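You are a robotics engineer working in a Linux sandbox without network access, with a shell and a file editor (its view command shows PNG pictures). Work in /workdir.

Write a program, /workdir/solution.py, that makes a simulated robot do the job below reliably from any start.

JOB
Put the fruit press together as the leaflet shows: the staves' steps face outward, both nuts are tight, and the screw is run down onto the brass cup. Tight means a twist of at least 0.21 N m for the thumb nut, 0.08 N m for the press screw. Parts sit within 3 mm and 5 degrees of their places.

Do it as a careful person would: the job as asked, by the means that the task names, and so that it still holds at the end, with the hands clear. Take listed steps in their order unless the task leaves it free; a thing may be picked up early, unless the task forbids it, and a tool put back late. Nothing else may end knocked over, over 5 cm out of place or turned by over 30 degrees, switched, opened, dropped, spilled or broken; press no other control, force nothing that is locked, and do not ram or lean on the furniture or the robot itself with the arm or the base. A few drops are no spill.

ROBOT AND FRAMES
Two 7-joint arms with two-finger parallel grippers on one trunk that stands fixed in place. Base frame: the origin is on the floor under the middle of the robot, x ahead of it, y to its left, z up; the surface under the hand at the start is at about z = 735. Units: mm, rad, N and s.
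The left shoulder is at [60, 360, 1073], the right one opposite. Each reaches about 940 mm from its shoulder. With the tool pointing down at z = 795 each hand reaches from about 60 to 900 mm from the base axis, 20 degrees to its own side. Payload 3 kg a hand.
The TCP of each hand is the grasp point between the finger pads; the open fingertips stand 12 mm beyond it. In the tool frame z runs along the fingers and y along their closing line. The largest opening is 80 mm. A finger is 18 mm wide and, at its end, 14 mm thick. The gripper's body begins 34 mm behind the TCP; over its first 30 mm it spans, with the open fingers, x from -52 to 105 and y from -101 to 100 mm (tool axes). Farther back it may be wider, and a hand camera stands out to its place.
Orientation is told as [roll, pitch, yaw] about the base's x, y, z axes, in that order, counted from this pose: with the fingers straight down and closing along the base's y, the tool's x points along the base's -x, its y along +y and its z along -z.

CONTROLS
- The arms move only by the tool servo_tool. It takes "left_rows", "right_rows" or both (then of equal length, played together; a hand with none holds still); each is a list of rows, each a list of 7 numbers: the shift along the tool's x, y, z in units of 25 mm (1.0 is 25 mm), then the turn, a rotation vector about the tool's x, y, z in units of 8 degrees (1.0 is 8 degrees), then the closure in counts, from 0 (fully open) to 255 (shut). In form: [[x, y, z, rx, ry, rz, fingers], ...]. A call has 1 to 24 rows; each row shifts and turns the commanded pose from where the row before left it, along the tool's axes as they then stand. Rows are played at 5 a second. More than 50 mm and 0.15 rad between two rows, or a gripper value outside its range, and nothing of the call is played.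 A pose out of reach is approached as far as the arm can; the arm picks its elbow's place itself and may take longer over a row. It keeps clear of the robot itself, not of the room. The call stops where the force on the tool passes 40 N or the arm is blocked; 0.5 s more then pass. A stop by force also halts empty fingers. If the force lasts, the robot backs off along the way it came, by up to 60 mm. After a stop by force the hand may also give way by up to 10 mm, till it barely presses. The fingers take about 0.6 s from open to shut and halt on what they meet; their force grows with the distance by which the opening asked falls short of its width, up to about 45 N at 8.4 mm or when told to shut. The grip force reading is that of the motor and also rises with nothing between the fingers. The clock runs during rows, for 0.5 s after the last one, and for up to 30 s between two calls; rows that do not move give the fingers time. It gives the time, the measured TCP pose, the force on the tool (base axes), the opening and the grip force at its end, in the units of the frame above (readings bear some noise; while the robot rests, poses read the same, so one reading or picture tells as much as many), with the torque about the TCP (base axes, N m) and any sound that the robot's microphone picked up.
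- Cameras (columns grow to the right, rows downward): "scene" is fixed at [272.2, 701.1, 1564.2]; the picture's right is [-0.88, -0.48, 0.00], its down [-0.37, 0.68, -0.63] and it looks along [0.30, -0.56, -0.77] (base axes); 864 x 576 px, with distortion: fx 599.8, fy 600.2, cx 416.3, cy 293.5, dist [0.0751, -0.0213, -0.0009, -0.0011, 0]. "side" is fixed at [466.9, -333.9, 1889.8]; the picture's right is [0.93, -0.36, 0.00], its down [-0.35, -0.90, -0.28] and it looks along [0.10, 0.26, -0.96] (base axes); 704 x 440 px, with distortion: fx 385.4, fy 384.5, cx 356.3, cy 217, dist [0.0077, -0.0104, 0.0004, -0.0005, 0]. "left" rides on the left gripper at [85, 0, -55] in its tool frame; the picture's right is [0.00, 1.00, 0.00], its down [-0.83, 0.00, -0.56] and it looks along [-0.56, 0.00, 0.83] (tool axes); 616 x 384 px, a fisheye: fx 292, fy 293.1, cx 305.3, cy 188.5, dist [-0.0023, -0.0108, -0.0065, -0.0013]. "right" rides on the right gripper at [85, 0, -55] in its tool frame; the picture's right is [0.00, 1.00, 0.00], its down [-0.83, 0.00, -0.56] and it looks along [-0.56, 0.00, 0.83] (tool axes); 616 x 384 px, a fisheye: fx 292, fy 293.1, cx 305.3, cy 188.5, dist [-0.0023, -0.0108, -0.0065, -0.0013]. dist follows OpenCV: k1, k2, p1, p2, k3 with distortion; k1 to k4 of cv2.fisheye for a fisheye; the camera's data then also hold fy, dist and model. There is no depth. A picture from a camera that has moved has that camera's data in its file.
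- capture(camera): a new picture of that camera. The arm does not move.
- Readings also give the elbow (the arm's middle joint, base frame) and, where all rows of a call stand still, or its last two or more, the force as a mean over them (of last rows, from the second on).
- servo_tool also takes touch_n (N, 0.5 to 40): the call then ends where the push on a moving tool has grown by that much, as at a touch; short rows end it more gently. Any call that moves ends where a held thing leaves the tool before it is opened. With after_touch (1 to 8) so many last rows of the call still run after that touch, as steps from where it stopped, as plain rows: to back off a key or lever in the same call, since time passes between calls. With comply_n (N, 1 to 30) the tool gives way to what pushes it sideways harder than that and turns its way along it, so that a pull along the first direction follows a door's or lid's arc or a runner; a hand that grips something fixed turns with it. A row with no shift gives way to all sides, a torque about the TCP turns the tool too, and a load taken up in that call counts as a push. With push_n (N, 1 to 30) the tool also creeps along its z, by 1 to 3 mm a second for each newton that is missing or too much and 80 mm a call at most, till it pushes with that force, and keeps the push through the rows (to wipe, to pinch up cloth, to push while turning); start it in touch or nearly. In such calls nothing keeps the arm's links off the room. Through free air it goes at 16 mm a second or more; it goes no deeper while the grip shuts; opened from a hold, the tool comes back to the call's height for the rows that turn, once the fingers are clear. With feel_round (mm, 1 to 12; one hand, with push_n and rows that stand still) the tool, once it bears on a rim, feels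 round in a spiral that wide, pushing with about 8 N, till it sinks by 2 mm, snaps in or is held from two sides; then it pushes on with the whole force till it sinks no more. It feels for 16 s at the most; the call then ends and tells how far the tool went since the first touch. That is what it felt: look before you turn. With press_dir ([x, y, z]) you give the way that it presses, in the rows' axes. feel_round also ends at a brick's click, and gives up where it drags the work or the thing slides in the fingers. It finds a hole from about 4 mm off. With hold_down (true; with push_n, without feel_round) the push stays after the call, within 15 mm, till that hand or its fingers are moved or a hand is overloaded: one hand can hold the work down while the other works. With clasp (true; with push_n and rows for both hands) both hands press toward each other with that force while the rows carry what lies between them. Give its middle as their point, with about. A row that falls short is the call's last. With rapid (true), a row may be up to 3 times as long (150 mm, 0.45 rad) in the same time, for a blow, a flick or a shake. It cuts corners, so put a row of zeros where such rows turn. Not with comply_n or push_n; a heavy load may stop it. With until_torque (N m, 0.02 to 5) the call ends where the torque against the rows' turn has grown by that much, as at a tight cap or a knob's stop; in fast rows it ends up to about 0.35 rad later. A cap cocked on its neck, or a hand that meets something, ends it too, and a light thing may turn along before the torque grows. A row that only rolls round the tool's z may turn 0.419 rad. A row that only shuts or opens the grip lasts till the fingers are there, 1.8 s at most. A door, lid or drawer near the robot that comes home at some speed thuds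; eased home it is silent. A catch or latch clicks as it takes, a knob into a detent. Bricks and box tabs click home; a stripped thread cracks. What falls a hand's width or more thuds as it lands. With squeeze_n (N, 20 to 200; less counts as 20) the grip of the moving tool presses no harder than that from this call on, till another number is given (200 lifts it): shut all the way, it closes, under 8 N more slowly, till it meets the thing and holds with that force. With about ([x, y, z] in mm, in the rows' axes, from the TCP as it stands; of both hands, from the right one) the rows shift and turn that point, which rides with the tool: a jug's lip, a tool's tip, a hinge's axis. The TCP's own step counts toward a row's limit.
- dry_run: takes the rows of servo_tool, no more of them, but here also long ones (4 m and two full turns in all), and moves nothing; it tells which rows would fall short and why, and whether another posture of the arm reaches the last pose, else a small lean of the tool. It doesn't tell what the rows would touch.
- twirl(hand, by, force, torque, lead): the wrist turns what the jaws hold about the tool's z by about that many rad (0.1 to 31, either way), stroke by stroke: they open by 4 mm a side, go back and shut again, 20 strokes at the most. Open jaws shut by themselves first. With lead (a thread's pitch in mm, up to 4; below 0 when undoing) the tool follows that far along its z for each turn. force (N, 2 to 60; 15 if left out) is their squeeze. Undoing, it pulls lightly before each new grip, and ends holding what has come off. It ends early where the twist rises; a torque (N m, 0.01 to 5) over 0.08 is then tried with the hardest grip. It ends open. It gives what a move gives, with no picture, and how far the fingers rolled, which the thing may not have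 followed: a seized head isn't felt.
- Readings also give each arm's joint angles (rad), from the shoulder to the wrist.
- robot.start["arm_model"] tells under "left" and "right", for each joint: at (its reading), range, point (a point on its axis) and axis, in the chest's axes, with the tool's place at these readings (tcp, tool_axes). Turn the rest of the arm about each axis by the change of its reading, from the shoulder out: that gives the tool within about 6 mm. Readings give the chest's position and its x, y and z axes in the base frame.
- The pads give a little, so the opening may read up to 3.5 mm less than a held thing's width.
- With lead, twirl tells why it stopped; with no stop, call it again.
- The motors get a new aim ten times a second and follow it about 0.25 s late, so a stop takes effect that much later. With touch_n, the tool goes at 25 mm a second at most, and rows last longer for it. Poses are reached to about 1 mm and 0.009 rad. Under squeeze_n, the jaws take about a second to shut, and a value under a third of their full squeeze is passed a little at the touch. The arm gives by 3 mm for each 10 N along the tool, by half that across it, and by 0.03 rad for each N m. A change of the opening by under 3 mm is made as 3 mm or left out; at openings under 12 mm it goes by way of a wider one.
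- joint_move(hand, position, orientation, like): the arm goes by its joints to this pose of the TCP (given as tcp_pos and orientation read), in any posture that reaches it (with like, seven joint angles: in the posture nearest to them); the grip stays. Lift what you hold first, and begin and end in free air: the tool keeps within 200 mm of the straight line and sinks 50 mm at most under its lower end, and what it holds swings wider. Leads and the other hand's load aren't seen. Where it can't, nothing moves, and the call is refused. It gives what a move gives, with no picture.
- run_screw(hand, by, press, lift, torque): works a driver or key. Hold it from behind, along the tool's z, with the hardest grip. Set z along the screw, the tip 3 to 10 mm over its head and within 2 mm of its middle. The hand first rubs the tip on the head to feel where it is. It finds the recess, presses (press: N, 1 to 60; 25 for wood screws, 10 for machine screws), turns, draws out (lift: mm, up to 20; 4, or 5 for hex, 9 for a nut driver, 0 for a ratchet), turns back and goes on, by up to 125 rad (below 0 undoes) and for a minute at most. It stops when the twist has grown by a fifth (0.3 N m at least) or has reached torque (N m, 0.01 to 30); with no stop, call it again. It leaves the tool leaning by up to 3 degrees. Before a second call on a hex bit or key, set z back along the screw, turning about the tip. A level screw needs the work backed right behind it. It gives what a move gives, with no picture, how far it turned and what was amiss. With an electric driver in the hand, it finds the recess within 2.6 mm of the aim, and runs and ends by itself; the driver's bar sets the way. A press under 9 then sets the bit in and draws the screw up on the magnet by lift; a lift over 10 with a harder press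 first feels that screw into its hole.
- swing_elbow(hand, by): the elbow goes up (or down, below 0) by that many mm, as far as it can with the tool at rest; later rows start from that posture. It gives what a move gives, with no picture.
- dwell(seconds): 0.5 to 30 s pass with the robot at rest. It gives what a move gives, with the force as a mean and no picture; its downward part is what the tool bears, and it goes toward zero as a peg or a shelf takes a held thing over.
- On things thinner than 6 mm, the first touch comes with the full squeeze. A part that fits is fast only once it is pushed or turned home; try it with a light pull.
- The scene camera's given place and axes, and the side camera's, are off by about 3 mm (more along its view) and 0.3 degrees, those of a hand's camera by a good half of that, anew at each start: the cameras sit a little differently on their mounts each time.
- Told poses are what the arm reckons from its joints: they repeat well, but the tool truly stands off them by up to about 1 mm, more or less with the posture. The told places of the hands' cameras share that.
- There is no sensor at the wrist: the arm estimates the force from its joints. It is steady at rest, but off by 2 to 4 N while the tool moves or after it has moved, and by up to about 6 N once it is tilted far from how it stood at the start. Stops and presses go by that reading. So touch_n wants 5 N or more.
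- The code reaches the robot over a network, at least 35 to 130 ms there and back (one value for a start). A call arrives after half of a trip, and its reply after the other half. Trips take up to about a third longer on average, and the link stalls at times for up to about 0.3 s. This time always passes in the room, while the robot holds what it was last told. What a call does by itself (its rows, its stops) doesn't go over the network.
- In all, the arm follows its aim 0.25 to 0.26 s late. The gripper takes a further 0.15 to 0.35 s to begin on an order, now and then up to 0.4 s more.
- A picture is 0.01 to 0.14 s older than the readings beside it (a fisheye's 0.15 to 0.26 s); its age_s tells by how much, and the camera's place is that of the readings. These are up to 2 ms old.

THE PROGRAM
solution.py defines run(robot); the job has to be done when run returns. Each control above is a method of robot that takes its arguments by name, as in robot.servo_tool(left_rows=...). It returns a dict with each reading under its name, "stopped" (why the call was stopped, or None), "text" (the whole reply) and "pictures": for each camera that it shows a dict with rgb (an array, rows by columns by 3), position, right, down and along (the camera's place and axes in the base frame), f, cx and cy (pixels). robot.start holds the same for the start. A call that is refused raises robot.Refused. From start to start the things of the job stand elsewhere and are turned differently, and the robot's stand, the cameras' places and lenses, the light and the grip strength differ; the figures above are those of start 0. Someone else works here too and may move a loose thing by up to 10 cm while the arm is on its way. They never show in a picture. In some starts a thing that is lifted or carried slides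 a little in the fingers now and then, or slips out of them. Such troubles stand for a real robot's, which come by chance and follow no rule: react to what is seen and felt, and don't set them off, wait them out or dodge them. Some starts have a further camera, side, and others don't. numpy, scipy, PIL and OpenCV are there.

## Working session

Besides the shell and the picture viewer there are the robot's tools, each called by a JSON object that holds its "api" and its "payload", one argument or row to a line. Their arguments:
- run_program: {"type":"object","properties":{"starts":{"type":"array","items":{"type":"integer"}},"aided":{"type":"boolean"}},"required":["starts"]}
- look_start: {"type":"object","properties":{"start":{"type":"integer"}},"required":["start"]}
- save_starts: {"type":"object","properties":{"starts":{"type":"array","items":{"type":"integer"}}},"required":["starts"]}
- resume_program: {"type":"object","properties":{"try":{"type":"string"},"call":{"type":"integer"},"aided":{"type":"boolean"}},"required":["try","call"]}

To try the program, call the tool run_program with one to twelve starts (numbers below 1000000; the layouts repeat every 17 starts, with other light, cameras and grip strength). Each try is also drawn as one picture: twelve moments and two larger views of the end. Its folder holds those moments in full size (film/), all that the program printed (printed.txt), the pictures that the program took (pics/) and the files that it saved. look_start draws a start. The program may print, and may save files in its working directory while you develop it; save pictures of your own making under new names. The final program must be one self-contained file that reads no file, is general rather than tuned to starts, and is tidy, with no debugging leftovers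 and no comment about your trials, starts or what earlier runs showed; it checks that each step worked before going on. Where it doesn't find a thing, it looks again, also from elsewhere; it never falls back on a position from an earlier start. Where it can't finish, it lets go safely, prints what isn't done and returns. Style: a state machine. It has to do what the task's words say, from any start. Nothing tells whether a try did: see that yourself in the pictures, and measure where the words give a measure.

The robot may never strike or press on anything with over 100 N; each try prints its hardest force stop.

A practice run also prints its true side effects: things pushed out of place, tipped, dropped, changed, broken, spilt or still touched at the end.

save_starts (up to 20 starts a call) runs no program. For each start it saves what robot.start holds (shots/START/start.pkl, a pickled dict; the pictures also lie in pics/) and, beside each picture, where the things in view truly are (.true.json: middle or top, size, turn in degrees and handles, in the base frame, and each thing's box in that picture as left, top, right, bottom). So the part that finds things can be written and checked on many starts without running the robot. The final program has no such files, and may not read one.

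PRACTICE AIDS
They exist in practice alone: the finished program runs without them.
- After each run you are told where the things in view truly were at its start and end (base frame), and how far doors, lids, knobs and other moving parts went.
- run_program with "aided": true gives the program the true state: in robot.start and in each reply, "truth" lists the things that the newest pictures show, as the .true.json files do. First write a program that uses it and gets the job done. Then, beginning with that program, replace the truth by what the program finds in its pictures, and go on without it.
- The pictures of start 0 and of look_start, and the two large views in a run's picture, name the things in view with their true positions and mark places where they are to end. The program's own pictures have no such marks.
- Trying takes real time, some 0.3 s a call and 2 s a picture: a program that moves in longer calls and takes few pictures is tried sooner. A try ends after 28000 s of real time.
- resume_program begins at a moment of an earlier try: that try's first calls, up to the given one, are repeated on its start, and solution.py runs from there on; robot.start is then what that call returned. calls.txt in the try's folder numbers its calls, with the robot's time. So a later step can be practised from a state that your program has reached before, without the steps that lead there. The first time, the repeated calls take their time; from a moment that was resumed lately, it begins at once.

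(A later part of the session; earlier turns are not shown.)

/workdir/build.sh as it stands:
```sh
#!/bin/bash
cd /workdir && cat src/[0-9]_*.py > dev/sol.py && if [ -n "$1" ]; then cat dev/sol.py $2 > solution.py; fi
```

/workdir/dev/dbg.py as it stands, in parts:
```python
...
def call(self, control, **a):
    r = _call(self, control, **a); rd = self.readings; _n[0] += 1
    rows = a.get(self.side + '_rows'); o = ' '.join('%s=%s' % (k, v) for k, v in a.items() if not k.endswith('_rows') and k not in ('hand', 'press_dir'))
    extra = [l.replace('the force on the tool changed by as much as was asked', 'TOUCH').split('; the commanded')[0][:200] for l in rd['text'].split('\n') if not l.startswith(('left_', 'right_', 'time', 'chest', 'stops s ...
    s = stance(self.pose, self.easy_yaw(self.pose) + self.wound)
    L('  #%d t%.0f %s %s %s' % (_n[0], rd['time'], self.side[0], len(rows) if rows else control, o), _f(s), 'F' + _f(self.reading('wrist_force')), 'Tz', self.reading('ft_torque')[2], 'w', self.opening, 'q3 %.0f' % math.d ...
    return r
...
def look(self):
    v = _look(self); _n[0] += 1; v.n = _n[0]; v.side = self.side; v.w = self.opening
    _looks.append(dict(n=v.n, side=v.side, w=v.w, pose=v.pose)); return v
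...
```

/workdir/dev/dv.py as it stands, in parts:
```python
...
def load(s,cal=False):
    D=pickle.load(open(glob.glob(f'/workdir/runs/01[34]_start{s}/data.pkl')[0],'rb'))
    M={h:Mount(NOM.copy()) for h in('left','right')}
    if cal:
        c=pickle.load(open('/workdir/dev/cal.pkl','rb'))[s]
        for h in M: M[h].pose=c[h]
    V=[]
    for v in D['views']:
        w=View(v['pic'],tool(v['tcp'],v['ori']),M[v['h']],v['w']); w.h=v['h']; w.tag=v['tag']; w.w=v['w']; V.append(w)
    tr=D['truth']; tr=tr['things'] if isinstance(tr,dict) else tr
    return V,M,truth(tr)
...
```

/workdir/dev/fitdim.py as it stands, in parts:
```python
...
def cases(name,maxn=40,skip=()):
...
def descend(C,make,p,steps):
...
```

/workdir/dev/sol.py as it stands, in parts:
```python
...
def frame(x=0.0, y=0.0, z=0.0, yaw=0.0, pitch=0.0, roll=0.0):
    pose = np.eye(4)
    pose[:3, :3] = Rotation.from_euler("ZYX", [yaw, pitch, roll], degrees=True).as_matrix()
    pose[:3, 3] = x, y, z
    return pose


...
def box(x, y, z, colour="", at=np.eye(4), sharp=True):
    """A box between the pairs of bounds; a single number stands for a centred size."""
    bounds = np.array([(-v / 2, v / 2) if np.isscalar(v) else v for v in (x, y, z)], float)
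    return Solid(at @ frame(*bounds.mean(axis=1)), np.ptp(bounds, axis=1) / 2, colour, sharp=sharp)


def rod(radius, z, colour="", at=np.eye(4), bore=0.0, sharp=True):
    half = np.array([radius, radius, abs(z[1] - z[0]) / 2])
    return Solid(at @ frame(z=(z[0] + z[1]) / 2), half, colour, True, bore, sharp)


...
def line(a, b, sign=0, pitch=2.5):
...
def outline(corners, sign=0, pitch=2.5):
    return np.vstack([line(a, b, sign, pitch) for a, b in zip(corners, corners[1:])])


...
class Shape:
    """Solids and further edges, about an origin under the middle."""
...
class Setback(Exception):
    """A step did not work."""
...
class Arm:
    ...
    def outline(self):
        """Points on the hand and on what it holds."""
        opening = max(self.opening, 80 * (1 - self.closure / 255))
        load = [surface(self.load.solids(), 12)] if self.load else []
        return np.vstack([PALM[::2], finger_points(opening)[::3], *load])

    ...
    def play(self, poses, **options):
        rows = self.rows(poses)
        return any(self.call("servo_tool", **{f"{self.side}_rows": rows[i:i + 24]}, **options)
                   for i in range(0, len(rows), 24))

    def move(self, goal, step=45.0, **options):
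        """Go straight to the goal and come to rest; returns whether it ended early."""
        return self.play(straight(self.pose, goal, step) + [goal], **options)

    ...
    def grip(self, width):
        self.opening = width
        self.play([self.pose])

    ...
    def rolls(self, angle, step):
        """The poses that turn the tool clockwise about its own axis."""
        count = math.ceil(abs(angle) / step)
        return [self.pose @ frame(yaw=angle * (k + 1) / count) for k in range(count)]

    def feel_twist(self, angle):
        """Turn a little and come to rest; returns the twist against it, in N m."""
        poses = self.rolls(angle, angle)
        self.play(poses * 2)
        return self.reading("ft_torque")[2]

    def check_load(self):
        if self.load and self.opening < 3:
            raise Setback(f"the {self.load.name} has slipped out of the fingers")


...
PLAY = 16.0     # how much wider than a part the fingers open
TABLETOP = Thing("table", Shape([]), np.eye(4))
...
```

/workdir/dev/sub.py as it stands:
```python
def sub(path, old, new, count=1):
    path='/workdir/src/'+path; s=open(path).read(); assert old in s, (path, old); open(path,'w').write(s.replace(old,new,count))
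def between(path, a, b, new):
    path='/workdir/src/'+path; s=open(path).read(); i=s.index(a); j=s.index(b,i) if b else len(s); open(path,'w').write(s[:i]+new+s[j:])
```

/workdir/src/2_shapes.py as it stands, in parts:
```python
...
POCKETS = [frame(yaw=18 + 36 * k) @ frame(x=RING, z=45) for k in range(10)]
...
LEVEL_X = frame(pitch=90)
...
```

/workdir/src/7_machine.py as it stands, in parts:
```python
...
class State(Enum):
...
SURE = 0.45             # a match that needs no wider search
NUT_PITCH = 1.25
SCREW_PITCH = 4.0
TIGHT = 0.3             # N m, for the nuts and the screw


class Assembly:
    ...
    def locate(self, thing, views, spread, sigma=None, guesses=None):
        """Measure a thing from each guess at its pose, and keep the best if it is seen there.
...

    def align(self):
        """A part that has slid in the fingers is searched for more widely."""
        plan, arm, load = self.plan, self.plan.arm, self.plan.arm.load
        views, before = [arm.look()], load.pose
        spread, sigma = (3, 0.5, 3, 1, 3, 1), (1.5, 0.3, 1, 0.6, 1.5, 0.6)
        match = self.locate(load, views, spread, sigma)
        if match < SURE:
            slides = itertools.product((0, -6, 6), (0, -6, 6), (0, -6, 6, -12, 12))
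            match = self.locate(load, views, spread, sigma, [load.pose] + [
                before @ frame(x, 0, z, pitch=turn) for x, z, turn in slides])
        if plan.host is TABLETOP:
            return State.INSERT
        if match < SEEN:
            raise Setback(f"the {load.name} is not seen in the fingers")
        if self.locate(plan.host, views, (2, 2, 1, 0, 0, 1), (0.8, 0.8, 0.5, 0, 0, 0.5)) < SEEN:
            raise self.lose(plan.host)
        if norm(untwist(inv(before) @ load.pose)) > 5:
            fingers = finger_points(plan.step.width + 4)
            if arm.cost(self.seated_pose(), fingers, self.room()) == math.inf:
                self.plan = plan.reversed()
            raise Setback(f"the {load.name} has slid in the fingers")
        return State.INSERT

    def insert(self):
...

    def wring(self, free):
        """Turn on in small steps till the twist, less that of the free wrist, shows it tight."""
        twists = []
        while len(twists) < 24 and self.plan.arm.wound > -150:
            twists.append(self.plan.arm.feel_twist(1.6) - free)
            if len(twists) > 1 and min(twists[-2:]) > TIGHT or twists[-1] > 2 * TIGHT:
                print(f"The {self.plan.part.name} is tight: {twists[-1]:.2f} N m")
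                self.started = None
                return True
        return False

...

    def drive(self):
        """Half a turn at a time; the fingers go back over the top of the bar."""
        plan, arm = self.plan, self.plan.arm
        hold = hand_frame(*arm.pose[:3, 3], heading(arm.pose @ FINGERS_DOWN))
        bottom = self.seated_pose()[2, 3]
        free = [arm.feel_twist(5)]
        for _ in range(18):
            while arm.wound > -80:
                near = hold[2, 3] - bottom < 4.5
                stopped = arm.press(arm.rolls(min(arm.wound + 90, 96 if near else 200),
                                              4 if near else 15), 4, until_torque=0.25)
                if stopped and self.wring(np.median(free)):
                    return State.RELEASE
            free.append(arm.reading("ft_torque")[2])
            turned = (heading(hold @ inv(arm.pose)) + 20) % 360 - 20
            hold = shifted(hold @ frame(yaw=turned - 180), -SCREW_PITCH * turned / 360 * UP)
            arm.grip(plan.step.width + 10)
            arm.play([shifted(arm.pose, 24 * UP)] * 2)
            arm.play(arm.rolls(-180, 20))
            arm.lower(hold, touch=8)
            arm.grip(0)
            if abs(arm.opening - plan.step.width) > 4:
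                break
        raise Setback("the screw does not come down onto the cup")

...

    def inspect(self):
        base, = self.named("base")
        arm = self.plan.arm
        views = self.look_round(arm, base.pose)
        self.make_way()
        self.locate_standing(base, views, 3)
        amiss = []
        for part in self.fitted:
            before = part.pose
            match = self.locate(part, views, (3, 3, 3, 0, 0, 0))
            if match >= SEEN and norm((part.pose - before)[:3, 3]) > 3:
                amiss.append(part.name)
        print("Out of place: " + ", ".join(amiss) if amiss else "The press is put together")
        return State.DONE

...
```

View /workdir/out/a.png

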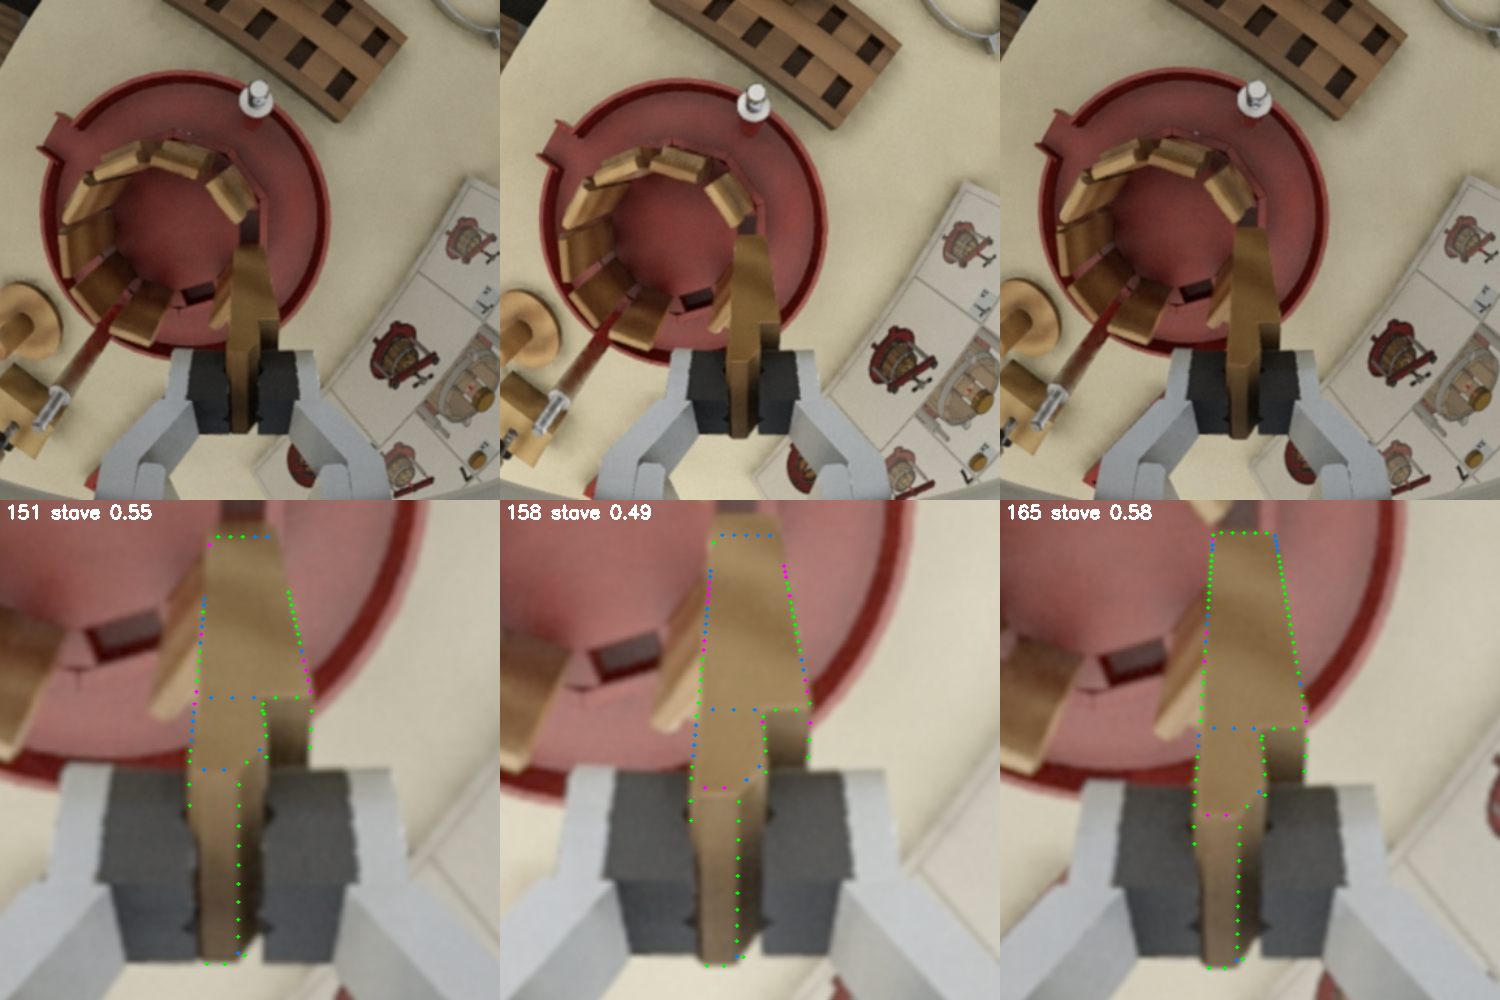

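```bash
cd /workdir; for r in 36 37 42; do sed -n '/^INSPECT/,$p' runs/021_start$r/log.txt | cut -c1-130; done; grep -h "twirl" runs/021*/log.txt | cut -c1-260 | grep -v "rolled: 1[5-7]"
```

```text
INSPECT after #421 cpu 89
  #422 t1102 r 16  [575.2 -109.2 1014.8 25.7 0.4 10.0] F[-0.1 -1.9 -0.3] Tz 0.05 w 79.9  
  #424 t1105 r 10  [608.8 -132.1 1015.6 85.9 -0.3 10.0] F[-0.8 -2.3 -0.5] Tz 0.04 w 79.9  
  #426 t1109 r 17  [578.3 -69.4 1014.2 -34.3 -0.3 10.3] F[-1.2 -1.6 -0.3] Tz 0.02 w 79.9  
  #428 t1113 r 14  [400.3 -560.2 1129.6 0.3 -0.3 -0.4] F[-0.2 -1.5 -0.5] Tz 0.1 w 79.9  
    @427 base m0.71 [-0.4 -0.1 0.0 0.0 0.0 -0.1] -> [665.0 -65.8 734.8 -9.7]
    @427 stave m0.63 [0.1 0.6 0.0 0.0 -0.0 0.0] -> [639.7 -15.5 779.8 115.5]
    @427 stave m0.62 [-0.2 0.7 0.2 0.0 -0.0 0.0] -> [655.4 -120.7 780.3 -99.9]
    @427 stave m0.50 [-0.1 0.4 0.7 0.0 0.0 -0.0] -> [674.7 -10.8 780.2 79.9]
    @427 stave m0.71 [-0.1 0.4 0.1 0.0 -0.0 -0.0] -> [608.7 -74.0 779.5 -172.6]
    @427 stave m0.60 [-0.1 -0.6 -0.7 -0.0 0.0 0.0] -> [615.8 -39.7 778.5 152.2]
    @427 stave m0.65 [-0.1 0.5 -0.6 -0.0 -0.0 -0.0] -> [625.0 -105.2 779.6 -135.3]
    @427 stave m0.39 [-0.1 0.9 -0.4 -0.0 -0.0 -0.0] -> [704.6 -26.2 779.9 45.4]
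    @427 stave m0.38 [0.6 0.6 3.4 -0.0 -0.0 0.0] -> [721.6 -57.1 783.1 8.4]
    @427 stave m0.52 [-0.0 -0.6 0.5 0.0 -0.0 0.0] -> [689.9 -116.2 780.0 -64.4]
    @427 stave m0.50 [-0.2 -0.1 0.3 -0.0 0.0 -0.0] -> [714.5 -91.5 779.9 -26.3]
    @427 wide hoop m0.53 [0.3 0.1 -0.7 -0.0 -0.0 -0.0] -> [666.0 -64.9 797.7 80.5]
    @427 narrow hoop m0.68 [-0.9 -0.1 0.5 -0.0 0.0 0.0] -> [665.5 -65.8 862.0 80.1]
    @427 plate m0.61 [-0.9 -0.4 0.2 0.0 0.0 -0.0] -> [666.1 -65.0 798.2 30.0]
    @427 cup m0.67 [0.7 -0.6 -0.4 -0.0 -0.0 -0.0] -> [665.7 -65.3 857.6 30.0]
    @427 beam m0.70 [0.5 0.4 -0.4 0.0 0.0 0.0] -> [664.6 -65.9 907.1 -9.5]
    @427 nut m0.51 [0.8 0.1 -0.3 -0.0 0.0 -0.0] -> [568.5 -49.2 925.1 19.1]
    @427 nut m0.62 [-0.3 -0.7 0.2 0.0 -0.0 -0.0] -> [762.1 -82.0 924.8 82.5]
    @427 screw m0.65 [0.1 -0.2 -0.3 0.0 0.0 0.0] -> [664.4 -66.9 874.9 170.3]
INSPECT after #466 cpu 98
  #467 t1209 r 9  [638.6 -53.4 1015.0 27.8 -0.1 9.8] F[1.0 -1.4 0.6] Tz 0.1 w 79.6  
  #469 t1212 r 10  [671.7 -75.0 1014.6 87.9 0.1 10.3] F[0.6 1.0 -0.9] Tz 0.09 w 79.6  
  #471 t1216 r 17  [639.3 -13.6 1015.3 -32.0 0.1 10.2] F[0.1 -1.2 -1.1] Tz 0.16 w 79.6  
  #473 t1220 r 16  [400.2 -561.1 1127.8 0.3 0.3 -0.2] F[-0.9 0.3 -0.8] Tz -0.03 w 79.6  
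  #474 t1222 r joint_move position=[400.0, -560.0, 1130.0] orientation=[0, 0, 0] like=[-0.5, -0.4, 0, 2.4, 0, 1.1, -0.5] [399.8 -5
    @472 base m0.83 [-0.8 -0.1 0.0 0.0 0.0 0.7] -> [726.3 -6.3 734.4 -90.1]
    @472 stave m0.73 [0.2 -0.1 -1.1 -0.0 -0.0 -0.0] -> [670.3 -6.1 778.6 179.8]
    @472 stave m0.77 [1.6 -0.5 -1.4 0.0 -0.0 0.0] -> [680.7 -38.8 778.3 -145.4]
    @472 stave m0.56 [-0.0 -0.1 -1.4 0.0 -0.0 0.0] -> [709.1 47.3 778.2 107.4]
    @472 stave m0.73 [1.1 -1.1 -1.4 0.0 -0.0 -0.0] -> [708.6 -59.5 778.1 -109.0]
    @472 stave m0.64 [-0.2 -1.2 -1.6 0.0 0.0 0.0] -> [681.6 28.0 778.5 144.5]
    @472 stave m0.48 [3.1 1.1 0.7 -0.0 -0.0 -0.0] -> [773.6 28.5 780.7 34.8]
    @472 stave m0.56 [1.0 -3.5 -1.5 0.0 -0.0 -0.0] -> [782.7 -9.7 777.6 0.5]
    @472 stave m0.72 [1.0 0.5 -1.6 -0.0 -0.0 0.0] -> [772.1 -39.2 777.9 -34.5]
    @472 stave m0.49 [1.2 -1.3 -0.6 -0.0 0.0 0.0] -> [743.9 -60.8 779.2 -71.2]
    @472 stave m0.51 [0.3 0.2 -0.9 0.0 -0.0 -0.0] -> [743.2 46.9 778.3 71.5]
    @472 wide hoop m0.51 [-0.2 0.3 -0.8 0.0 0.0 -0.0] -> [725.9 -7.3 797.1 179.9]
    @472 narrow hoop m0.74 [0.1 0.1 -1.1 0.0 0.0 -0.0] -> [726.0 -6.7 860.7 179.8]
    @472 plate m0.86 [-0.2 -0.7 -0.4 -0.0 -0.0 -0.0] -> [727.2 -6.6 797.0 -50.0]
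    @472 cup m0.72 [-0.1 -0.6 -0.8 -0.0 -0.0 0.0] -> [726.2 -6.4 856.6 50.0]
    @472 beam m0.61 [-0.1 0.2 -0.5 -0.0 0.0 0.0] -> [726.6 -6.7 905.9 90.2]
    @472 nut m0.71 [-0.4 0.0 -0.3 -0.0 -0.0 0.0] -> [725.7 -104.0 924.3 34.4]
    @472 nut m0.71 [0.5 1.7 -1.7 0.0 -0.0 0.0] -> [727.1 92.4 923.7 -84.9]
    @472 screw m0.66 [-0.6 -0.2 0.0 0.0 0.0 0.0] -> [725.9 -6.3 873.9 89.9]
INSPECT after #431 cpu 91
  #432 t1162 r 10  [534.6 -185.4 1015.7 20.1 -0.0 10.3] F[-1.5 1.1 0.7] Tz 0.02 w 79.9  
  #434 t1164 r 10  [565.3 -210.2 1014.9 80.2 -0.1 9.8] F[-1.6 0.1 0.6] Tz 0.13 w 79.9  
  #436 t1168 r 17  [540.8 -145.9 1015.0 -39.5 -0.1 9.8] F[-0.6 0.4 0.1] Tz -0.09 w 79.9  
  #438 t1172 r 13  [399.5 -560.5 1129.3 -0.0 0.1 0.1] F[-0.9 0.8 0.1] Tz -0.05 w 79.9  
    @437 base m0.75 [0.5 -0.4 0.0 0.0 0.0 0.0] -> [628.0 -151.0 734.6 -91.4]
    @437 stave m0.62 [0.0 0.0 -1.1 0.0 -0.0 0.0] -> [572.7 -149.8 778.8 177.9]
    @437 stave m0.67 [0.2 0.0 0.3 0.0 0.0 0.0] -> [581.8 -183.2 779.5 -146.1]
    @437 stave m0.48 [0.1 -0.5 -0.5 0.0 0.0 -0.0] -> [612.4 -97.6 779.1 106.6]
    @437 stave m0.57 [-0.2 -0.2 0.2 -0.0 0.0 -0.0] -> [609.0 -204.1 779.1 -110.1]
    @437 stave m0.59 [0.0 -0.6 -1.1 -0.0 -0.0 -0.0] -> [583.2 -116.6 779.4 143.1]
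    @437 stave m0.47 [-0.2 0.6 0.0 -0.0 0.0 0.0] -> [645.7 -98.2 780.1 71.5]
    @437 stave m0.25 [0.0 0.0 0.0 0.0 -0.0 -0.0] -> [644.0 -204.0 779.7 -72.5]
    @437 stave m0.53 [3.3 0.9 3.1 -0.0 -0.0 0.0] -> [686.8 -151.9 782.7 -0.3]
    @437 stave m0.52 [1.0 -0.0 -0.5 0.0 -0.0 0.0] -> [675.4 -118.9 778.6 36.4]
    @437 stave m0.56 [0.3 -2.1 2.0 -0.0 0.0 0.0] -> [671.0 -186.7 782.2 -36.7]
    @437 wide hoop m0.40 [0.5 -0.1 -1.2 0.0 -0.0 0.0] -> [627.1 -149.9 797.0 178.8]
    @437 narrow hoop m0.68 [-0.1 0.0 0.6 -0.0 0.0 0.0] -> [628.6 -150.8 861.7 178.9]
    @437 plate m0.58 [-1.7 -0.1 -1.0 -0.0 -0.0 -0.0] -> [629.9 -151.6 797.7 128.6]
    @437 cup m0.54 [1.4 -0.1 -0.5 -0.0 0.0 -0.0] -> [630.3 -152.4 857.3 -51.4]
    @437 beam m0.77 [0.8 -0.3 -0.6 -0.0 0.0 0.0] -> [628.6 -151.1 906.8 88.7]
    @437 nut m0.67 [1.9 -1.3 -0.1 -0.0 -0.0 -0.0] -> [625.8 -248.8 924.9 60.4]
    @437 nut m0.68 [0.2 0.2 0.1 -0.0 -0.0 -0.0] -> [630.5 -53.0 924.9 25.2]
    @437 screw m0.67 [1.2 -0.5 -0.6 0.0 -0.0 -0.0] -> [628.6 -150.9 874.7 88.0]
  #260 t690 r twirl by=31 lead=1.25 torque=0.3 [568.8 -48.8 941.1 34.6 -0.2 -0.3] F[-0.1 0.0 -0.1] Tz 0.04 w 46.8  fingers rolled: 5.428|strokes: 5|stopped: the twist at the wrist rose to the torque asked for
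  #302 t809 r twirl by=31 lead=1.25 torque=0.3 [762.0 -81.9 944.7 -88.7 -0.5 -0.3] F[-0.5 -0.8 0.8] Tz 0.09 w 47.5  fingers rolled: 18.151|strokes: 7
  #304 t911 r twirl by=31 lead=1.25 torque=0.3 [761.9 -81.6 942.4 94.5 0.0 -0.1] F[-0.6 -2.0 -0.1] Tz -0.03 w 46.1  fingers rolled: 3.648|strokes: 4|stopped: the twist at the wrist rose to the torque asked for
  #293 t649 r twirl by=31 lead=1.25 torque=0.3 [725.1 -104.3 942.6 -90.1 0.2 0.3] F[0.5 0.5 0.0] Tz 0.14 w 48.1  fingers rolled: 18.326|strokes: 7
  #295 t760 r twirl by=31 lead=1.25 torque=0.3 [725.1 -104.1 938.6 55.8 -0.1 -1.1] F[0.3 -1.3 -0.7] Tz 0.04 w 46.8  fingers rolled: 4.468|strokes: 5|stopped: the twist at the wrist rose to the torque asked for
  #327 t873 l twirl by=31 lead=1.25 torque=0.3 [727.3 91.4 943.5 -239.5 -0.0 -0.3] F[-2.9 -1.2 -1.2] Tz 0.06 w 47.0 q3 42 fingers rolled: 18.85|strokes: 7
  #329 t982 l twirl by=31 lead=1.25 torque=0.3 [727.1 91.5 939.6 -48.7 0.0 0.4] F[-0.4 0.1 -0.4] Tz -0.02 w 46.8  fingers rolled: 4.014|strokes: 5|stopped: the twist at the wrist rose to the torque asked for
  #260 t592 r twirl by=31 lead=1.25 torque=0.3 [639.1 -93.1 942.2 -76.0 0.6 0.5] F[0.8 1.0 -0.8] Tz -0.05 w 47.1  fingers rolled: 18.675|strokes: 7
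  #262 t698 r twirl by=31 lead=1.25 torque=0.3 [638.8 -93.8 938.7 99.3 -0.2 0.3] F[0.0 1.9 -0.2] Tz -0.19 w 46.5  fingers rolled: 4.119|strokes: 4|stopped: the twist at the wrist rose to the torque asked for
  #300 t813 r twirl by=31 lead=1.25 torque=0.3 [622.8 102.2 942.2 -66.7 -0.2 0.8] F[-0.3 1.2 0.7] Tz -0.01 w 48.0  fingers rolled: 18.5|strokes: 7
  #302 t920 r twirl by=31 lead=1.25 torque=0.3 [622.9 102.5 938.1 91.3 -0.0 -1.1] F[0.4 1.5 -0.7] Tz -0.02 w 47.4  fingers rolled: 4.451|strokes: 4|stopped: the twist at the wrist rose to the torque asked for
  #280 t628 r twirl by=31 lead=1.25 torque=0.3 [642.9 2.4 943.2 -72.5 -0.2 -0.0] F[0.0 -0.9 1.4] Tz 0.12 w 47.0  fingers rolled: 18.5|strokes: 7
  #282 t731 r twirl by=31 lead=1.25 torque=0.3 [642.3 1.1 938.8 91.8 -0.1 -0.9] F[-0.5 -1.6 0.0] Tz 0.09 w 46.4  fingers rolled: 4.136|strokes: 4|stopped: the twist at the wrist rose to the torque asked for
  #331 t861 r twirl by=31 lead=1.25 torque=0.3 [636.4 -193.7 942.4 -86.7 0.3 0.1] F[-0.4 -0.1 0.5] Tz 0.1 w 48.1  fingers rolled: 18.326|strokes: 7
  #333 t972 r twirl by=31 lead=1.25 torque=0.3 [635.2 -195.4 938.3 57.0 -0.1 -0.8] F[0.2 -1.7 -1.1] Tz 0.13 w 47.9  fingers rolled: 4.573|strokes: 5|stopped: the twist at the wrist rose to the torque asked for
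  #281 t652 r twirl by=31 lead=1.25 torque=0.3 [626.6 -248.6 941.5 -91.0 -0.0 0.4] F[-1.3 0.1 2.2] Tz 0.06 w 48.2  fingers rolled: 18.85|strokes: 7
  #283 t764 r twirl by=31 lead=1.25 torque=0.3 [625.3 -248.8 938.8 82.6 -0.1 0.6] F[0.4 -1.7 -0.8] Tz -0.11 w 48.2  fingers rolled: 4.939|strokes: 6|stopped: the twist at the wrist rose to the torque asked for
  #317 t871 r twirl by=31 lead=1.25 torque=0.3 [630.9 -53.2 942.3 -102.1 0.3 0.8] F[-0.1 -0.3 0.2] Tz 0.2 w 47.5  fingers rolled: 18.5|strokes: 7
  #319 t982 r twirl by=31 lead=1.25 torque=0.3 [630.3 -53.3 939.1 59.8 0.1 -0.7] F[-0.6 1.3 0.5] Tz 0.06 w 46.8  fingers rolled: 4.119|strokes: 5|stopped: the twist at the wrist rose to the torque asked for
  #347 t824 r twirl by=31 lead=1.25 torque=0.3 [612.1 -118.8 942.3 -72.0 -0.7 -0.0] F[0.9 -0.4 -1.1] Tz -0.12 w 48.0  fingers rolled: 18.5|strokes: 7
  #349 t932 r twirl by=31 lead=1.25 torque=0.3 [612.2 -119.1 937.9 108.1 -0.1 -0.2] F[1.1 -1.6 -1.4] Tz -0.11 w 46.1  fingers rolled: 3.648|strokes: 5|stopped: the twist at the wrist rose to the torque asked for
  #382 t1039 r twirl by=31 lead=1.25 torque=0.3 [615.0 77.5 942.7 -71.0 -0.3 -0.0] F[2.5 -1.2 -0.3] Tz -0.12 w 46.1  fingers rolled: 18.5|strokes: 7
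  #384 t1148 r twirl by=31 lead=1.25 torque=0.3 [615.6 76.7 938.4 127.9 -0.1 0.2] F[2.8 -2.2 -2.0] Tz 0.03 w 46.1  fingers rolled: 3.648|strokes: 5|stopped: the twist at the wrist rose to the torque asked for
  #414 t1214 r twirl by=31 lead=1.25 torque=0.3 [614.7 77.9 938.7 129.0 -0.1 -0.2] F[2.3 -1.1 -3.8] Tz 0.03 w 48.3  fingers rolled: 3.264|strokes: 5|stopped: the twist at the wrist rose to the torque asked for
```

```bash
cd /workdir; grep -h "=====" runs/021*/log.txt | grep -v stave | cut -c1-130; grep -h "out of reach\|short" runs/021*/log.txt | cut -c1-300 | head; grep -h " m0\.[0-3]" runs/021*/log.txt | grep -v "stave m" | cut -c1-130 | head -40
```

```text
===== wide hoop left grip [82.9 0.0 16.4 0.0 0.0 20.0] 0 seat [0 0 63 0 0 90]
===== narrow hoop left grip [75.2 -0.0 15.4 -180.0 -0.0 -10.0] 0 seat [0 0 127 0 0 90]
===== plate right grip [0.0 0.0 65.0 0.0 0.0 0.0] 0 seat [0 0 63 0 0 40]
===== cup right grip [0.0 0.0 14.0 0.0 0.0 0.0] 0 seat [0 0 60 0 0 0]
===== beam right grip [-25.0 0.0 17.0 0.0 0.0 0.0] 0 seat [0 0 172 0 0 0]
===== nut right grip [0.0 0.0 14.0 0.0 0.0 0.0] 0 seat [-98 0 190 0 0 0]
===== nut right grip [-1.0 0.0 15.4 0.0 0.0 -10.0] 0 seat [98 0 190 0 0 0]
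===== nut right grip [0.0 0.0 14.0 0.0 0.0 0.0] 0 seat [98 0 190 0 0 0]
===== screw right grip [0.0 0.0 112.0 0.0 0.0 0.0] 0 seat [0 0 -32 0 0 0]
===== wide hoop left grip [82.9 0.0 16.4 0.0 0.0 20.0] 0 seat [0 0 63 -0 -0 -90]
===== narrow hoop left grip [75.2 -0.0 15.4 -180.0 -0.0 -10.0] 0 seat [0 0 127 -0 -0 -90]
===== plate left grip [0.0 0.0 65.0 0.0 0.0 0.0] 0 seat [0 0 63 0 0 40]
===== cup left grip [-1.0 0.0 15.4 0.0 0.0 -10.0] 0 seat [0 0 60 0 0 100]
===== beam right grip [-1.0 0.0 18.4 0.0 0.0 -10.0] 0 seat [0 0 172 0 0 180]
===== nut right grip [-1.0 0.0 15.4 0.0 0.0 -10.0] 0 seat [98 0 190 0 0 180]
===== nut right grip [0.0 0.0 14.0 0.0 0.0 0.0] 0 seat [98 0 190 0 0 180]
===== nut left grip [-1.0 0.0 15.4 0.0 0.0 -10.0] 0 seat [-98 0 190 0 0 0]
===== nut left grip [0.0 0.0 14.0 0.0 0.0 0.0] 0 seat [-98 0 190 0 0 0]
===== screw right grip [0.0 0.0 112.0 0.0 0.0 0.0] 0 seat [0 0 -32 0 0 0]
===== screw right grip [0.0 0.0 112.0 0.0 0.0 0.0] 0 seat [0 0 -32 0 0 0]
===== wide hoop left grip [82.9 0.0 16.4 0.0 0.0 20.0] 0 seat [0 0 63 -0 -0 -90]
===== narrow hoop left grip [75.2 0.0 15.4 0.0 0.0 10.0] 0 seat [0 0 127 -0 -0 -90]
===== plate left grip [0.0 0.0 65.0 0.0 0.0 0.0] 0 seat [0 0 63 0 0 40]
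===== cup right grip [0.6 0.0 20.9 0.0 0.0 6.0] 0 seat [0 0 60 0 0 170]
===== beam right grip [51.0 0.0 18.4 0.0 0.0 10.0] 0 seat [0 0 172 0 0 180]
===== nut right grip [0.0 0.0 14.0 0.0 0.0 0.0] 0 seat [98 0 190 0 0 180]
===== nut right grip [0.0 0.0 14.0 0.0 0.0 0.0] 0 seat [-98 0 190 0 0 180]
===== screw right grip [0.0 0.0 112.0 0.0 0.0 0.0] 0 seat [0 0 -32 0 0 0]
===== wide hoop left grip [82.9 0.0 16.4 0.0 0.0 20.0] 0 seat [0 0 63 -0 -0 -90]
===== narrow hoop left grip [75.2 0.0 15.4 0.0 0.0 10.0] 0 seat [0 0 127 -0 -0 -90]
===== plate right grip [0.0 0.0 65.0 0.0 0.0 0.0] 0 seat [0 0 63 0 0 140]
===== cup right grip [-1.0 0.0 15.4 0.0 0.0 -10.0] 0 seat [0 0 60 0 0 0]
===== beam right grip [0.0 0.0 17.0 0.0 0.0 0.0] 0 seat [0 0 172 0 0 180]
===== nut right grip [0.0 0.0 14.0 0.0 0.0 0.0] 0 seat [-98 0 190 0 0 180]
===== nut right grip [0.6 0.0 20.9 0.0 0.0 6.0] 0 seat [98 0 190 0 0 150]
===== nut right grip [0.0 0.0 14.0 0.0 0.0 0.0] 0 seat [98 0 190 0 0 180]
===== screw right grip [0.0 0.0 112.0 0.0 0.0 0.0] 0 seat [0 0 -32 0 0 0]
===== wide hoop right grip [82.9 0.0 16.4 0.0 0.0 20.0] 0 seat [0 0 63 -0 -0 -90]
===== narrow hoop left grip [75.2 -0.0 15.4 -180.0 -0.0 -10.0] 0 seat [0 0 127 -0 -0 -90]
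===== plate right grip [0.0 0.0 65.0 0.0 0.0 0.0] 0 seat [0 0 63 -0 -0 -140]
===== cup right grip [-1.0 0.0 15.4 0.0 0.0 -10.0] 0 seat [0 0 60 0 0 180]
===== beam right grip [26.0 0.0 18.4 0.0 0.0 10.0] 0 seat [0 0 172 0 0 180]
===== nut right grip [0.0 0.0 14.0 0.0 0.0 0.0] 0 seat [98 0 190 0 0 180]
===== nut right grip [-1.0 0.0 15.4 0.0 0.0 -10.0] 0 seat [-98 0 190 0 0 180]
===== nut right grip [0.0 0.0 14.0 0.0 0.0 0.0] 0 seat [-98 0 190 0 0 180]
===== screw right grip [0.0 0.0 112.0 0.0 0.0 0.0] 0 seat [0 0 -32 0 0 0]
===== wide hoop left grip [84.1 0.0 16.9 0.0 0.0 30.0] 0 seat [0 0 63 -0 -0 -90]
===== wide hoop left grip [82.9 0.0 16.4 0.0 0.0 20.0] 0 seat [0 0 63 -0 -0 -90]
===== wide hoop left grip [84.8 0.0 17.0 0.0 0.0 38.0] 0 seat [0 0 63 -0 -0 -90]
===== narrow hoop left grip [75.2 0.0 15.4 0.0 0.0 10.0] 0 seat [0 0 127 -0 -0 -90]
===== plate left grip [0.0 0.0 65.0 0.0 0.0 0.0] 0 seat [0 0 63 0 0 -40]
===== cup right grip [0.0 0.0 14.0 0.0 0.0 0.0] 0 seat [0 0 60 0 0 180]
===== beam right grip [27.1 0.0 21.9 0.0 0.0 20.0] -9 seat [0 0 172 0 0 180]
===== beam right grip [-51.0 0.0 20.9 0.0 0.0 -10.0] 9 seat [0 0 172 0 0 180]
===== nut right grip [0.0 0.0 14.0 0.0 0.0 0.0] 0 seat [98 0 190 0 0 180]
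===== nut right grip [0.0 0.0 14.0 0.0 0.0 0.0] 0 seat [-98 0 190 0 0 180]
===== screw right grip [0.0 0.0 112.0 0.0 0.0 0.0] 0 seat [0 0 -32 0 0 0]
  #187 t398 l 24  [735.9 50.9 1048.1 -194.6 -0.2 -10.2] F[-2.7 -1.3 -0.1] Tz -0.1 w 7.3  left hand out of reach, approached as far as the arm can: row 22 (row 22: the arm is stretched; short by 13.0 mm and 0.07 rad)
    @287 nut m0.39 [-0.5 -0.0 0.7 -0.2 -0.8 1.9] -> [639.0 -93.6 924.4 65.1]
    @186 wide hoop m0.07 [0.0 0.0 0.0 -0.0 -0.0 0.0] -> [598.3 322.0 894.1 -124.5]
    @216 wide hoop(held) m0.17 [0.0 -0.0 0.0 -0.0 -0.0 0.0] -> [6.2 -0.3 -5.2 -0.0 -4.9 0.0]
    @234 wide hoop(held) m0.35 [-1.4 0.1 1.6 -0.3 -5.6 0.4] -> [9.6 -0.6 -8.7 -0.7 -5.4 0.8]
    @296 plate m0.35 [-1.0 -0.5 0.5 0.0 -0.0 -0.0] -> [613.7 -21.2 799.1 -131.3]
    @318 beam m0.05 [0.0 0.0 0.0 -0.0 0.0 -0.0] -> [785.5 -110.6 830.5 -83.4]
    @327 beam(held) m0.32 [-1.2 -0.1 -1.2 -0.3 4.4 0.0] -> [-1.2 -0.1 -1.2 -0.3 4.4 0.0]
```

```bash
cd /workdir; sed -n '/#384 /,/#432 /p' runs/021_start43/log.txt | awk '{print $1,$2,$3,$4,$(NF>16?8:8),$9,$10,$11,$12,$13,$14,$15,$16,$17,$18}' | cut -c1-120 | awk '{printf "%s\n",$0}' | head -52; grep -B8 -A8 "out of reach" runs/021*/log.txt | cut -d/ -f2- | cut -c1-220
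```

```text
#384 t1148 r twirl [615.6 76.7 938.4 127.9 -0.1 0.2] F[2.8 -2.2 -2.0] Tz 0.03
#385 t1149 r 2 125.4 -0.1 0.2] F[2.9 -2.2 -2.8] Tz 0.07 w 46.1 
#386 t1150 r 2 122.7 -0.1 0.1] F[2.8 -1.3 -1.4] Tz 0.0 w 46.1 
#387 t1151 r 2 120.4 -0.1 0.1] F[2.0 -0.7 -2.4] Tz 0.02 w 46.1 
#388 t1152 r 2 117.7 -0.1 0.1] F[1.3 0.1 -2.1] Tz 0.1 w 46.1 
#389 t1154 r 1 117.6 -0.1 0.2] F[-0.2 -2.4 -0.1] Tz 0.07 w 31.0 
#390 t1154 r 2 116.1 -0.1 0.1] F[1.4 -0.9 -1.9] Tz 0.1 w 30.7 
#391 t1156 r 2 114.5 -0.1 0.1] F[2.2 -1.2 -1.7] Tz 0.03 w 30.7 
#392 t1156 r 2 113.0 -0.1 0.1] F[1.9 0.0 -1.5] Tz 0.02 w 30.7 
#393 t1157 r 2 111.4 -0.1 0.1] F[1.6 -0.5 -0.9] Tz -0.01 w 30.4 
#394 t1158 r 2 109.7 -0.1 0.1] F[1.6 -0.1 -0.5] Tz -0.05 w 30.1 
#395 t1159 r 2 108.0 -0.1 0.1] F[0.8 -1.4 0.1] Tz -0.2 w 30.1 
#396 t1160 r 2 106.8 -0.1 0.1] F[1.8 -0.5 -0.4] Tz 0.02 w 29.8 
#397 t1161 r 2 105.5 -0.1 0.1] F[2.3 -1.1 -0.6] Tz 0.1 w 29.8 
#398 t1162 r 2 103.9 0.0 0.1] F[0.9 -1.0 -0.8] Tz 0.32 w 29.8 
#399 t1163 r 2 102.2 -0.0 0.1] F[1.1 -1.8 0.0] Tz 0.26 w 29.8 
#400 t1164 r 2 100.6 0.0 0.1] F[3.9 0.3 -1.2] Tz 0.13 w 29.8 
#401 t1165 r 2 99.1 0.0 0.1] F[0.4 -2.2 0.4] Tz 0.31 w 29.8 
#402 t1166 r 2 97.7 0.0 0.1] F[1.8 -1.2 -1.6] Tz 0.01 w 29.8 
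#403 t1167 r 2 96.1 0.0 0.0] F[2.1 -1.2 -1.7] Tz 0.23 w 29.8 
#404 t1168 r 2 94.6 0.1 -0.0] F[3.0 -0.5 -2.2] Tz 0.19 w 30.1 
#405 t1169 r 2 92.9 0.0 0.0] F[2.4 -1.8 -1.4] Tz 0.15 w 30.4 
#406 t1170 r 2 91.3 -0.1 -0.1] F[2.7 -1.2 -1.3] Tz 0.29 w 30.4 
#407 t1171 r 2 89.8 -0.1 -0.1] F[1.9 -1.9 -1.6] Tz 0.35 w 30.7 
#408 t1172 r 2 87.8 -0.1 -0.1] F[1.4 -1.1 -1.9] Tz 0.32 w 30.7 
#409 t1173 r 2 86.2 -0.1 -0.1] F[-0.2 -1.2 -2.1] Tz 0.19 w 30.7 
#410 t1174 r 2 84.9 -0.0 -0.1] F[-0.5 -2.1 -1.1] Tz 0.14 w 31.0 
#411 t1175 r 2 83.2 -0.0 -0.1] F[0.6 -0.8 -3.0] Tz 0.16 w 31.0 
#412 t1176 r 2 81.2 -0.0 -0.1] F[0.7 -2.3 -2.3] Tz 0.03 w 31.0 
#413 t1177 r 2 79.7 -0.1 -0.1] F[1.1 -1.5 -2.4] Tz 0.1 w 31.0 
#414 t1214 r twirl [614.7 77.9 938.7 129.0 -0.1 -0.2] F[2.3 -1.1 -3.8] Tz 0.03
#415 t1215 r 2 126.1 -0.1 -0.2] F[2.2 -1.6 -2.6] Tz -0.03 w 45.4 
#416 t1216 r 2 123.7 -0.1 -0.3] F[2.1 -0.7 -2.2] Tz 0.04 w 45.4 
#417 t1218 r 2 121.4 -0.1 -0.3] F[2.3 -1.2 -2.0] Tz -0.08 w 45.4 
#418 t1218 r 2 118.7 0.0 -0.2] F[1.9 -0.3 -1.9] Tz -0.03 w 45.4 
#419 t1220 r 1 118.8 -0.1 -0.3] F[1.2 -0.8 -1.7] Tz 0.07 w 31.0 
#420 t1221 r 2 117.7 -0.1 -0.3] F[2.2 0.0 -2.0] Tz 0.25 w 31.0 
#421 t1222 r 2 116.0 -0.1 -0.3] F[1.0 -2.3 0.1] Tz 0.21 w 31.0 
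#422 t1222 r 2 114.2 -0.1 -0.3] F[1.8 -0.3 -1.2] Tz 0.24 w 31.0 
#423 t1224 r 2 112.8 -0.1 -0.3] F[2.4 -1.4 -1.0] Tz 0.29 w 31.0 
#424 t1224 r 2 110.9 -0.1 -0.4] F[2.8 -0.5 -0.3] Tz 0.14 w 31.0 
#425 t1225 r 2 109.5 -0.0 -0.4] F[0.9 -2.7 -0.4] Tz 0.08 w 31.0 
#426 t1226 r 2 107.9 -0.0 -0.4] F[-0.1 -4.0 0.7] Tz 0.22 w 31.0 
#427 t1227 r 2 106.2 0.1 -0.3] F[0.5 -2.7 -0.8] Tz 0.2 w 31.0 
#428 t1228 r 2 104.6 0.0 -0.3] F[-0.1 -2.5 1.1] Tz 0.11 w 30.7 
#429 t1229 r 2 102.9 0.0 -0.4] F[2.7 0.5 -0.3] Tz -0.04 w 30.7 
#430 t1230 r 2 101.3 -0.1 -0.4] F[1.1 -2.2 -1.0] Tz -0.17 w 30.4 
#431 t1231 r 2 99.4 0.3 -0.3] F[-0.5 -3.2 -0.4] Tz -0.1 w 30.1 
#432 t1232 r 2 97.9 0.2 -0.3] F[2.6 0.1 -1.9] Tz -0.02 w 30.1 
021_start37/log.txt-  #180 t387 l 14  [591.2 245.5 884.6 -92.4 0.0 -10.1] F[-1.6 1.6 1.6] Tz -0.01 w 24.4  
021_start37/log.txt-    @181 stave m0.56 [-0.5 0.1 0.0 0.0 0.0 1.1] -> [589.5 248.5 743.0 178.9]
021_start37/log.txt-GRASP after #182 cpu 78
021_start37/log.txt-  #183 t390 l 11 touch_n=8 [593.2 247.4 840.3 -91.3 -0.0 -10.1] F[-1.8 -1.3 -1.1] Tz 0.04 w 24.4  
021_start37/log.txt-    @184 stave m0.64 [0.3 -0.3 0.0 0.0 0.0 -0.1] -> [589.2 248.7 743.0 178.8]
021_start37/log.txt-  #185 t391 l 1  [593.2 247.3 840.3 -91.3 -0.0 -10.1] F[-2.0 -1.5 -1.1] Tz 0.04 w 7.3  
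021_start37/log.txt-CARRY after #185 cpu 78
021_start37/log.txt-  #186 t393 l 4  [592.4 247.1 863.9 -91.3 -0.0 -10.1] F[-1.3 1.1 0.0] Tz -0.05 w 7.3  
021_start37/log.txt:  #187 t398 l 24  [735.9 50.9 1048.1 -194.6 -0.2 -10.2] F[-2.7 -1.3 -0.1] Tz -0.1 w 7.3  left hand out of reach, approached as far as the arm can: row 22 (row 22: the arm is stretched; short by 13.0 m
021_start37/log.txt-  #188 t399 l 4  [742.1 43.0 994.5 -199.1 -0.0 -9.6] F[-3.7 -2.4 1.5] Tz -0.06 w 7.3  
021_start37/log.txt-ALIGN after #188 cpu 79
021_start37/log.txt-    @189 stave(held) m0.78 [-0.9 0.0 0.3 -0.3 -0.0 -0.3] -> [-0.9 0.0 0.3 -0.3 -0.0 -0.3]
021_start37/log.txt-    @189 base m0.61 [-1.2 -0.0 2.4 0.0 0.0 0.1] -> [726.7 -6.8 735.6 -91.0]
021_start37/log.txt-INSERT after #189 cpu 79
021_start37/log.txt-  #190 t404 l 21 touch_n=10 [742.3 43.9 899.7 -199.1 -0.4 -10.0] F[-2.0 -0.4 0.3] Tz 0.04 w 7.3  
021_start37/log.txt-  #191 t407 l 11 touch_n=6 [743.1 44.3 877.6 -199.2 0.0 -10.3] F[-2.2 -0.2 1.8] Tz 0.05 w 7.3  stopped in row 11 (left hand): TOUCH
021_start37/log.txt-RELEASE after #191 cpu 79
```

```bash
cd /workdir; cat > /tmp/e.py <<'EOF'
import sys; sys.path.insert(0,'/workdir/dev')
from sub import *
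F='7_machine.py'
between(F,'    def align(self):','        if plan.host is TABLETOP:\n            return State.INSERT','''    def align(self):
        """Two views, so that the part in the fingers is seen against two backgrounds."""
        plan, arm, load = self.plan, self.plan.arm, self.plan.arm.load
        views, before = [arm.look()], load.pose
        arm.move(arm.pose @ frame(8, 8))
        arm.check_load()
        views.append(arm.look())
        spread, sigma = (3, 0.5, 3, 1, 3, 1), (1.5, 0.3, 1, 0.6, 1.5, 0.6)
        match = self.locate(load, views, spread, sigma)
        if match < SURE:
            near = load.pose
            slides = itertools.product((0, -6, 6), (0, -6, 6), (0, -6, 6, -12, 12))
            slid = self.locate(load, views, spread, sigma,
                               [before @ frame(x, 0, z, pitch=turn) for x, z, turn in slides])
            match, load.pose = (slid, load.pose) if slid > match + 0.1 else (match, near)
''')
between(F,'    def wring(self, free):','    def drive(self):','''    def wring(self, free, enough):
        """Turn on in small steps till the twist, less that of the free wrist, is enough.

        Returns the twist that two readings bear out, or a single one that is twice as much.
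        """
        twists = [0.0, 0.0]
        while len(twists) < 26 and self.plan.arm.wound > -150 and twists[-2] < enough:
            twist_now = self.plan.arm.feel_twist(1.6) - free
            twists = sorted(twists + [twist_now] * (2 if twist_now > 0.6 else 1))
        return twists[-2]

    def tight(self, twist_reached):
        print(f"The {self.plan.part.name} is tight: {twist_reached:.2f} N m")
        self.started = None
        return State.RELEASE

    def tighten(self):
        arm = self.plan.arm
        for _ in range(6):
            if not arm.call("twirl", hand=arm.side, by=31, lead=NUT_PITCH, torque=TIGHT):
                continue
            arm.opening = self.plan.step.width + PLAY
            if arm.wound < -90:
                arm.play(arm.rolls(-90, 20))
            free = np.mean([arm.feel_twist(1.6) for _ in range(5)][1:])
            arm.grip(0)
            reached = self.wring(free, 1.5 * TIGHT)
            if reached > NUT_TWIST:
                return self.tight(reached)
        raise Setback("the nut does not come tight")

''')
sub(F,'''                if stopped and self.wring(np.median(free)):
                    return State.RELEASE
''','''                reached = self.wring(np.median(free), TIGHT) if stopped else 0
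                if reached >= TIGHT:
                    return self.tight(reached)
''')
sub(F,'''TIGHT = 0.3             # N m, for the nuts and the screw
''','''TIGHT = 0.3             # N m, aimed at for the nuts and the screw
NUT_TWIST = 0.25        # N m, the least that will do where the fingers slide on a nut's ribs
''')
sub(F,'''        for part in self.fitted:
            before = part.pose
            match =''','''        for part in self.fitted[len(POCKETS):]:
            before = part.pose
            match =''')
sub(F,'''    def inspect(self):
''','''    def inspect(self):
        """Look the parts over once more, but for the staves, which the hoops now hold and hide."""
''')
EOF
python3 /tmp/e.py; ./build.sh 1 dev/dbg.py; python3 -c "import solution"; cd dev; cat > fit2.py <<'EOF'
from fitdim import *
name=sys.argv[1]; C=cases(name,30); print(name,len(C))
def stave(t,w,h,x1,h1,x2,h2):
    profile=[(-t/2-.1,h),(-t/2-.1,h2),(x2,h2),(x1,h1),(x1,h)]
    marks=[outline([(x,y,z) for x,z in profile]) for y in (-w/2,w/2)]+[line((x,-13,z),(x,13,z)) for x,z in profile[1:]]
    return Shape([box(t,w,(0,h),'wood'),box((-7,x1),w,(h,h1),'wood',sharp=False),box((-7,x2),w,(h1,h2),'wood',sharp=False)],np.vstack(marks))
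def screw(r,hub,h0,h1,zb,rb,k0,k1,rk):
    bar=frame(z=zb)@LEVEL_X
    return Shape([rod(r,(0,h0)),rod(hub,(h0,h1),'steel'),rod(rb,(-k0,k0),at=bar),rod(rk,(k0,k1),'dark',bar),rod(rk,(-k1,-k0),'dark',bar)],period=180)
if name=='stave': descend(C,stave,[13.8,25.8,82,1,94,-2,100],[.2,.3,.4,.3,.6,.4,.4])
if name=='screw': descend(C,screw,[5.6,11.7,99.3,117.8,109,4.2,27,44,7.5],[.4,.3,.5,.5,.5,.3,.8,.6,.4])
if name=='cup': descend(C,lambda r,h:Shape([rod(r,(0,h),'brass')]),[17.8,17],[.2,.4])
EOF
(timeout 500 python3 fit2.py stave > /tmp/a.txt 2>&1 &) ; timeout 200 python3 fit2.py cup; timeout 300 python3 fit2.py screw; cat /tmp/a.txt
```

```text
cup 34
start [17.8 17. ] 0.7382131207410283
[17.8 17. ] 0.738
[17.8 17. ] 0.738
screw 37
start [  5.6  11.7  99.3 117.8 109.    4.2  27.   44.    7.5] 0.631856146684843
[  5.6  11.7  99.3 117.8 109.    4.2  27.   44.    7.5] 0.632
[  5.6  11.7  99.3 117.8 109.    4.2  27.   44.    7.5] 0.632
stave 31
start [ 13.8  25.8  82.    1.   94.   -2.  100. ] 0.6628221538891256
[ 13.8  25.8  82.    1.   94.   -2.  100. ] 0.663
[ 13.7  25.8  82.    1.   94.   -2.  100. ] 0.664
[ 13.7  25.8  82.    1.   94.   -2.  100. ] 0.664
```

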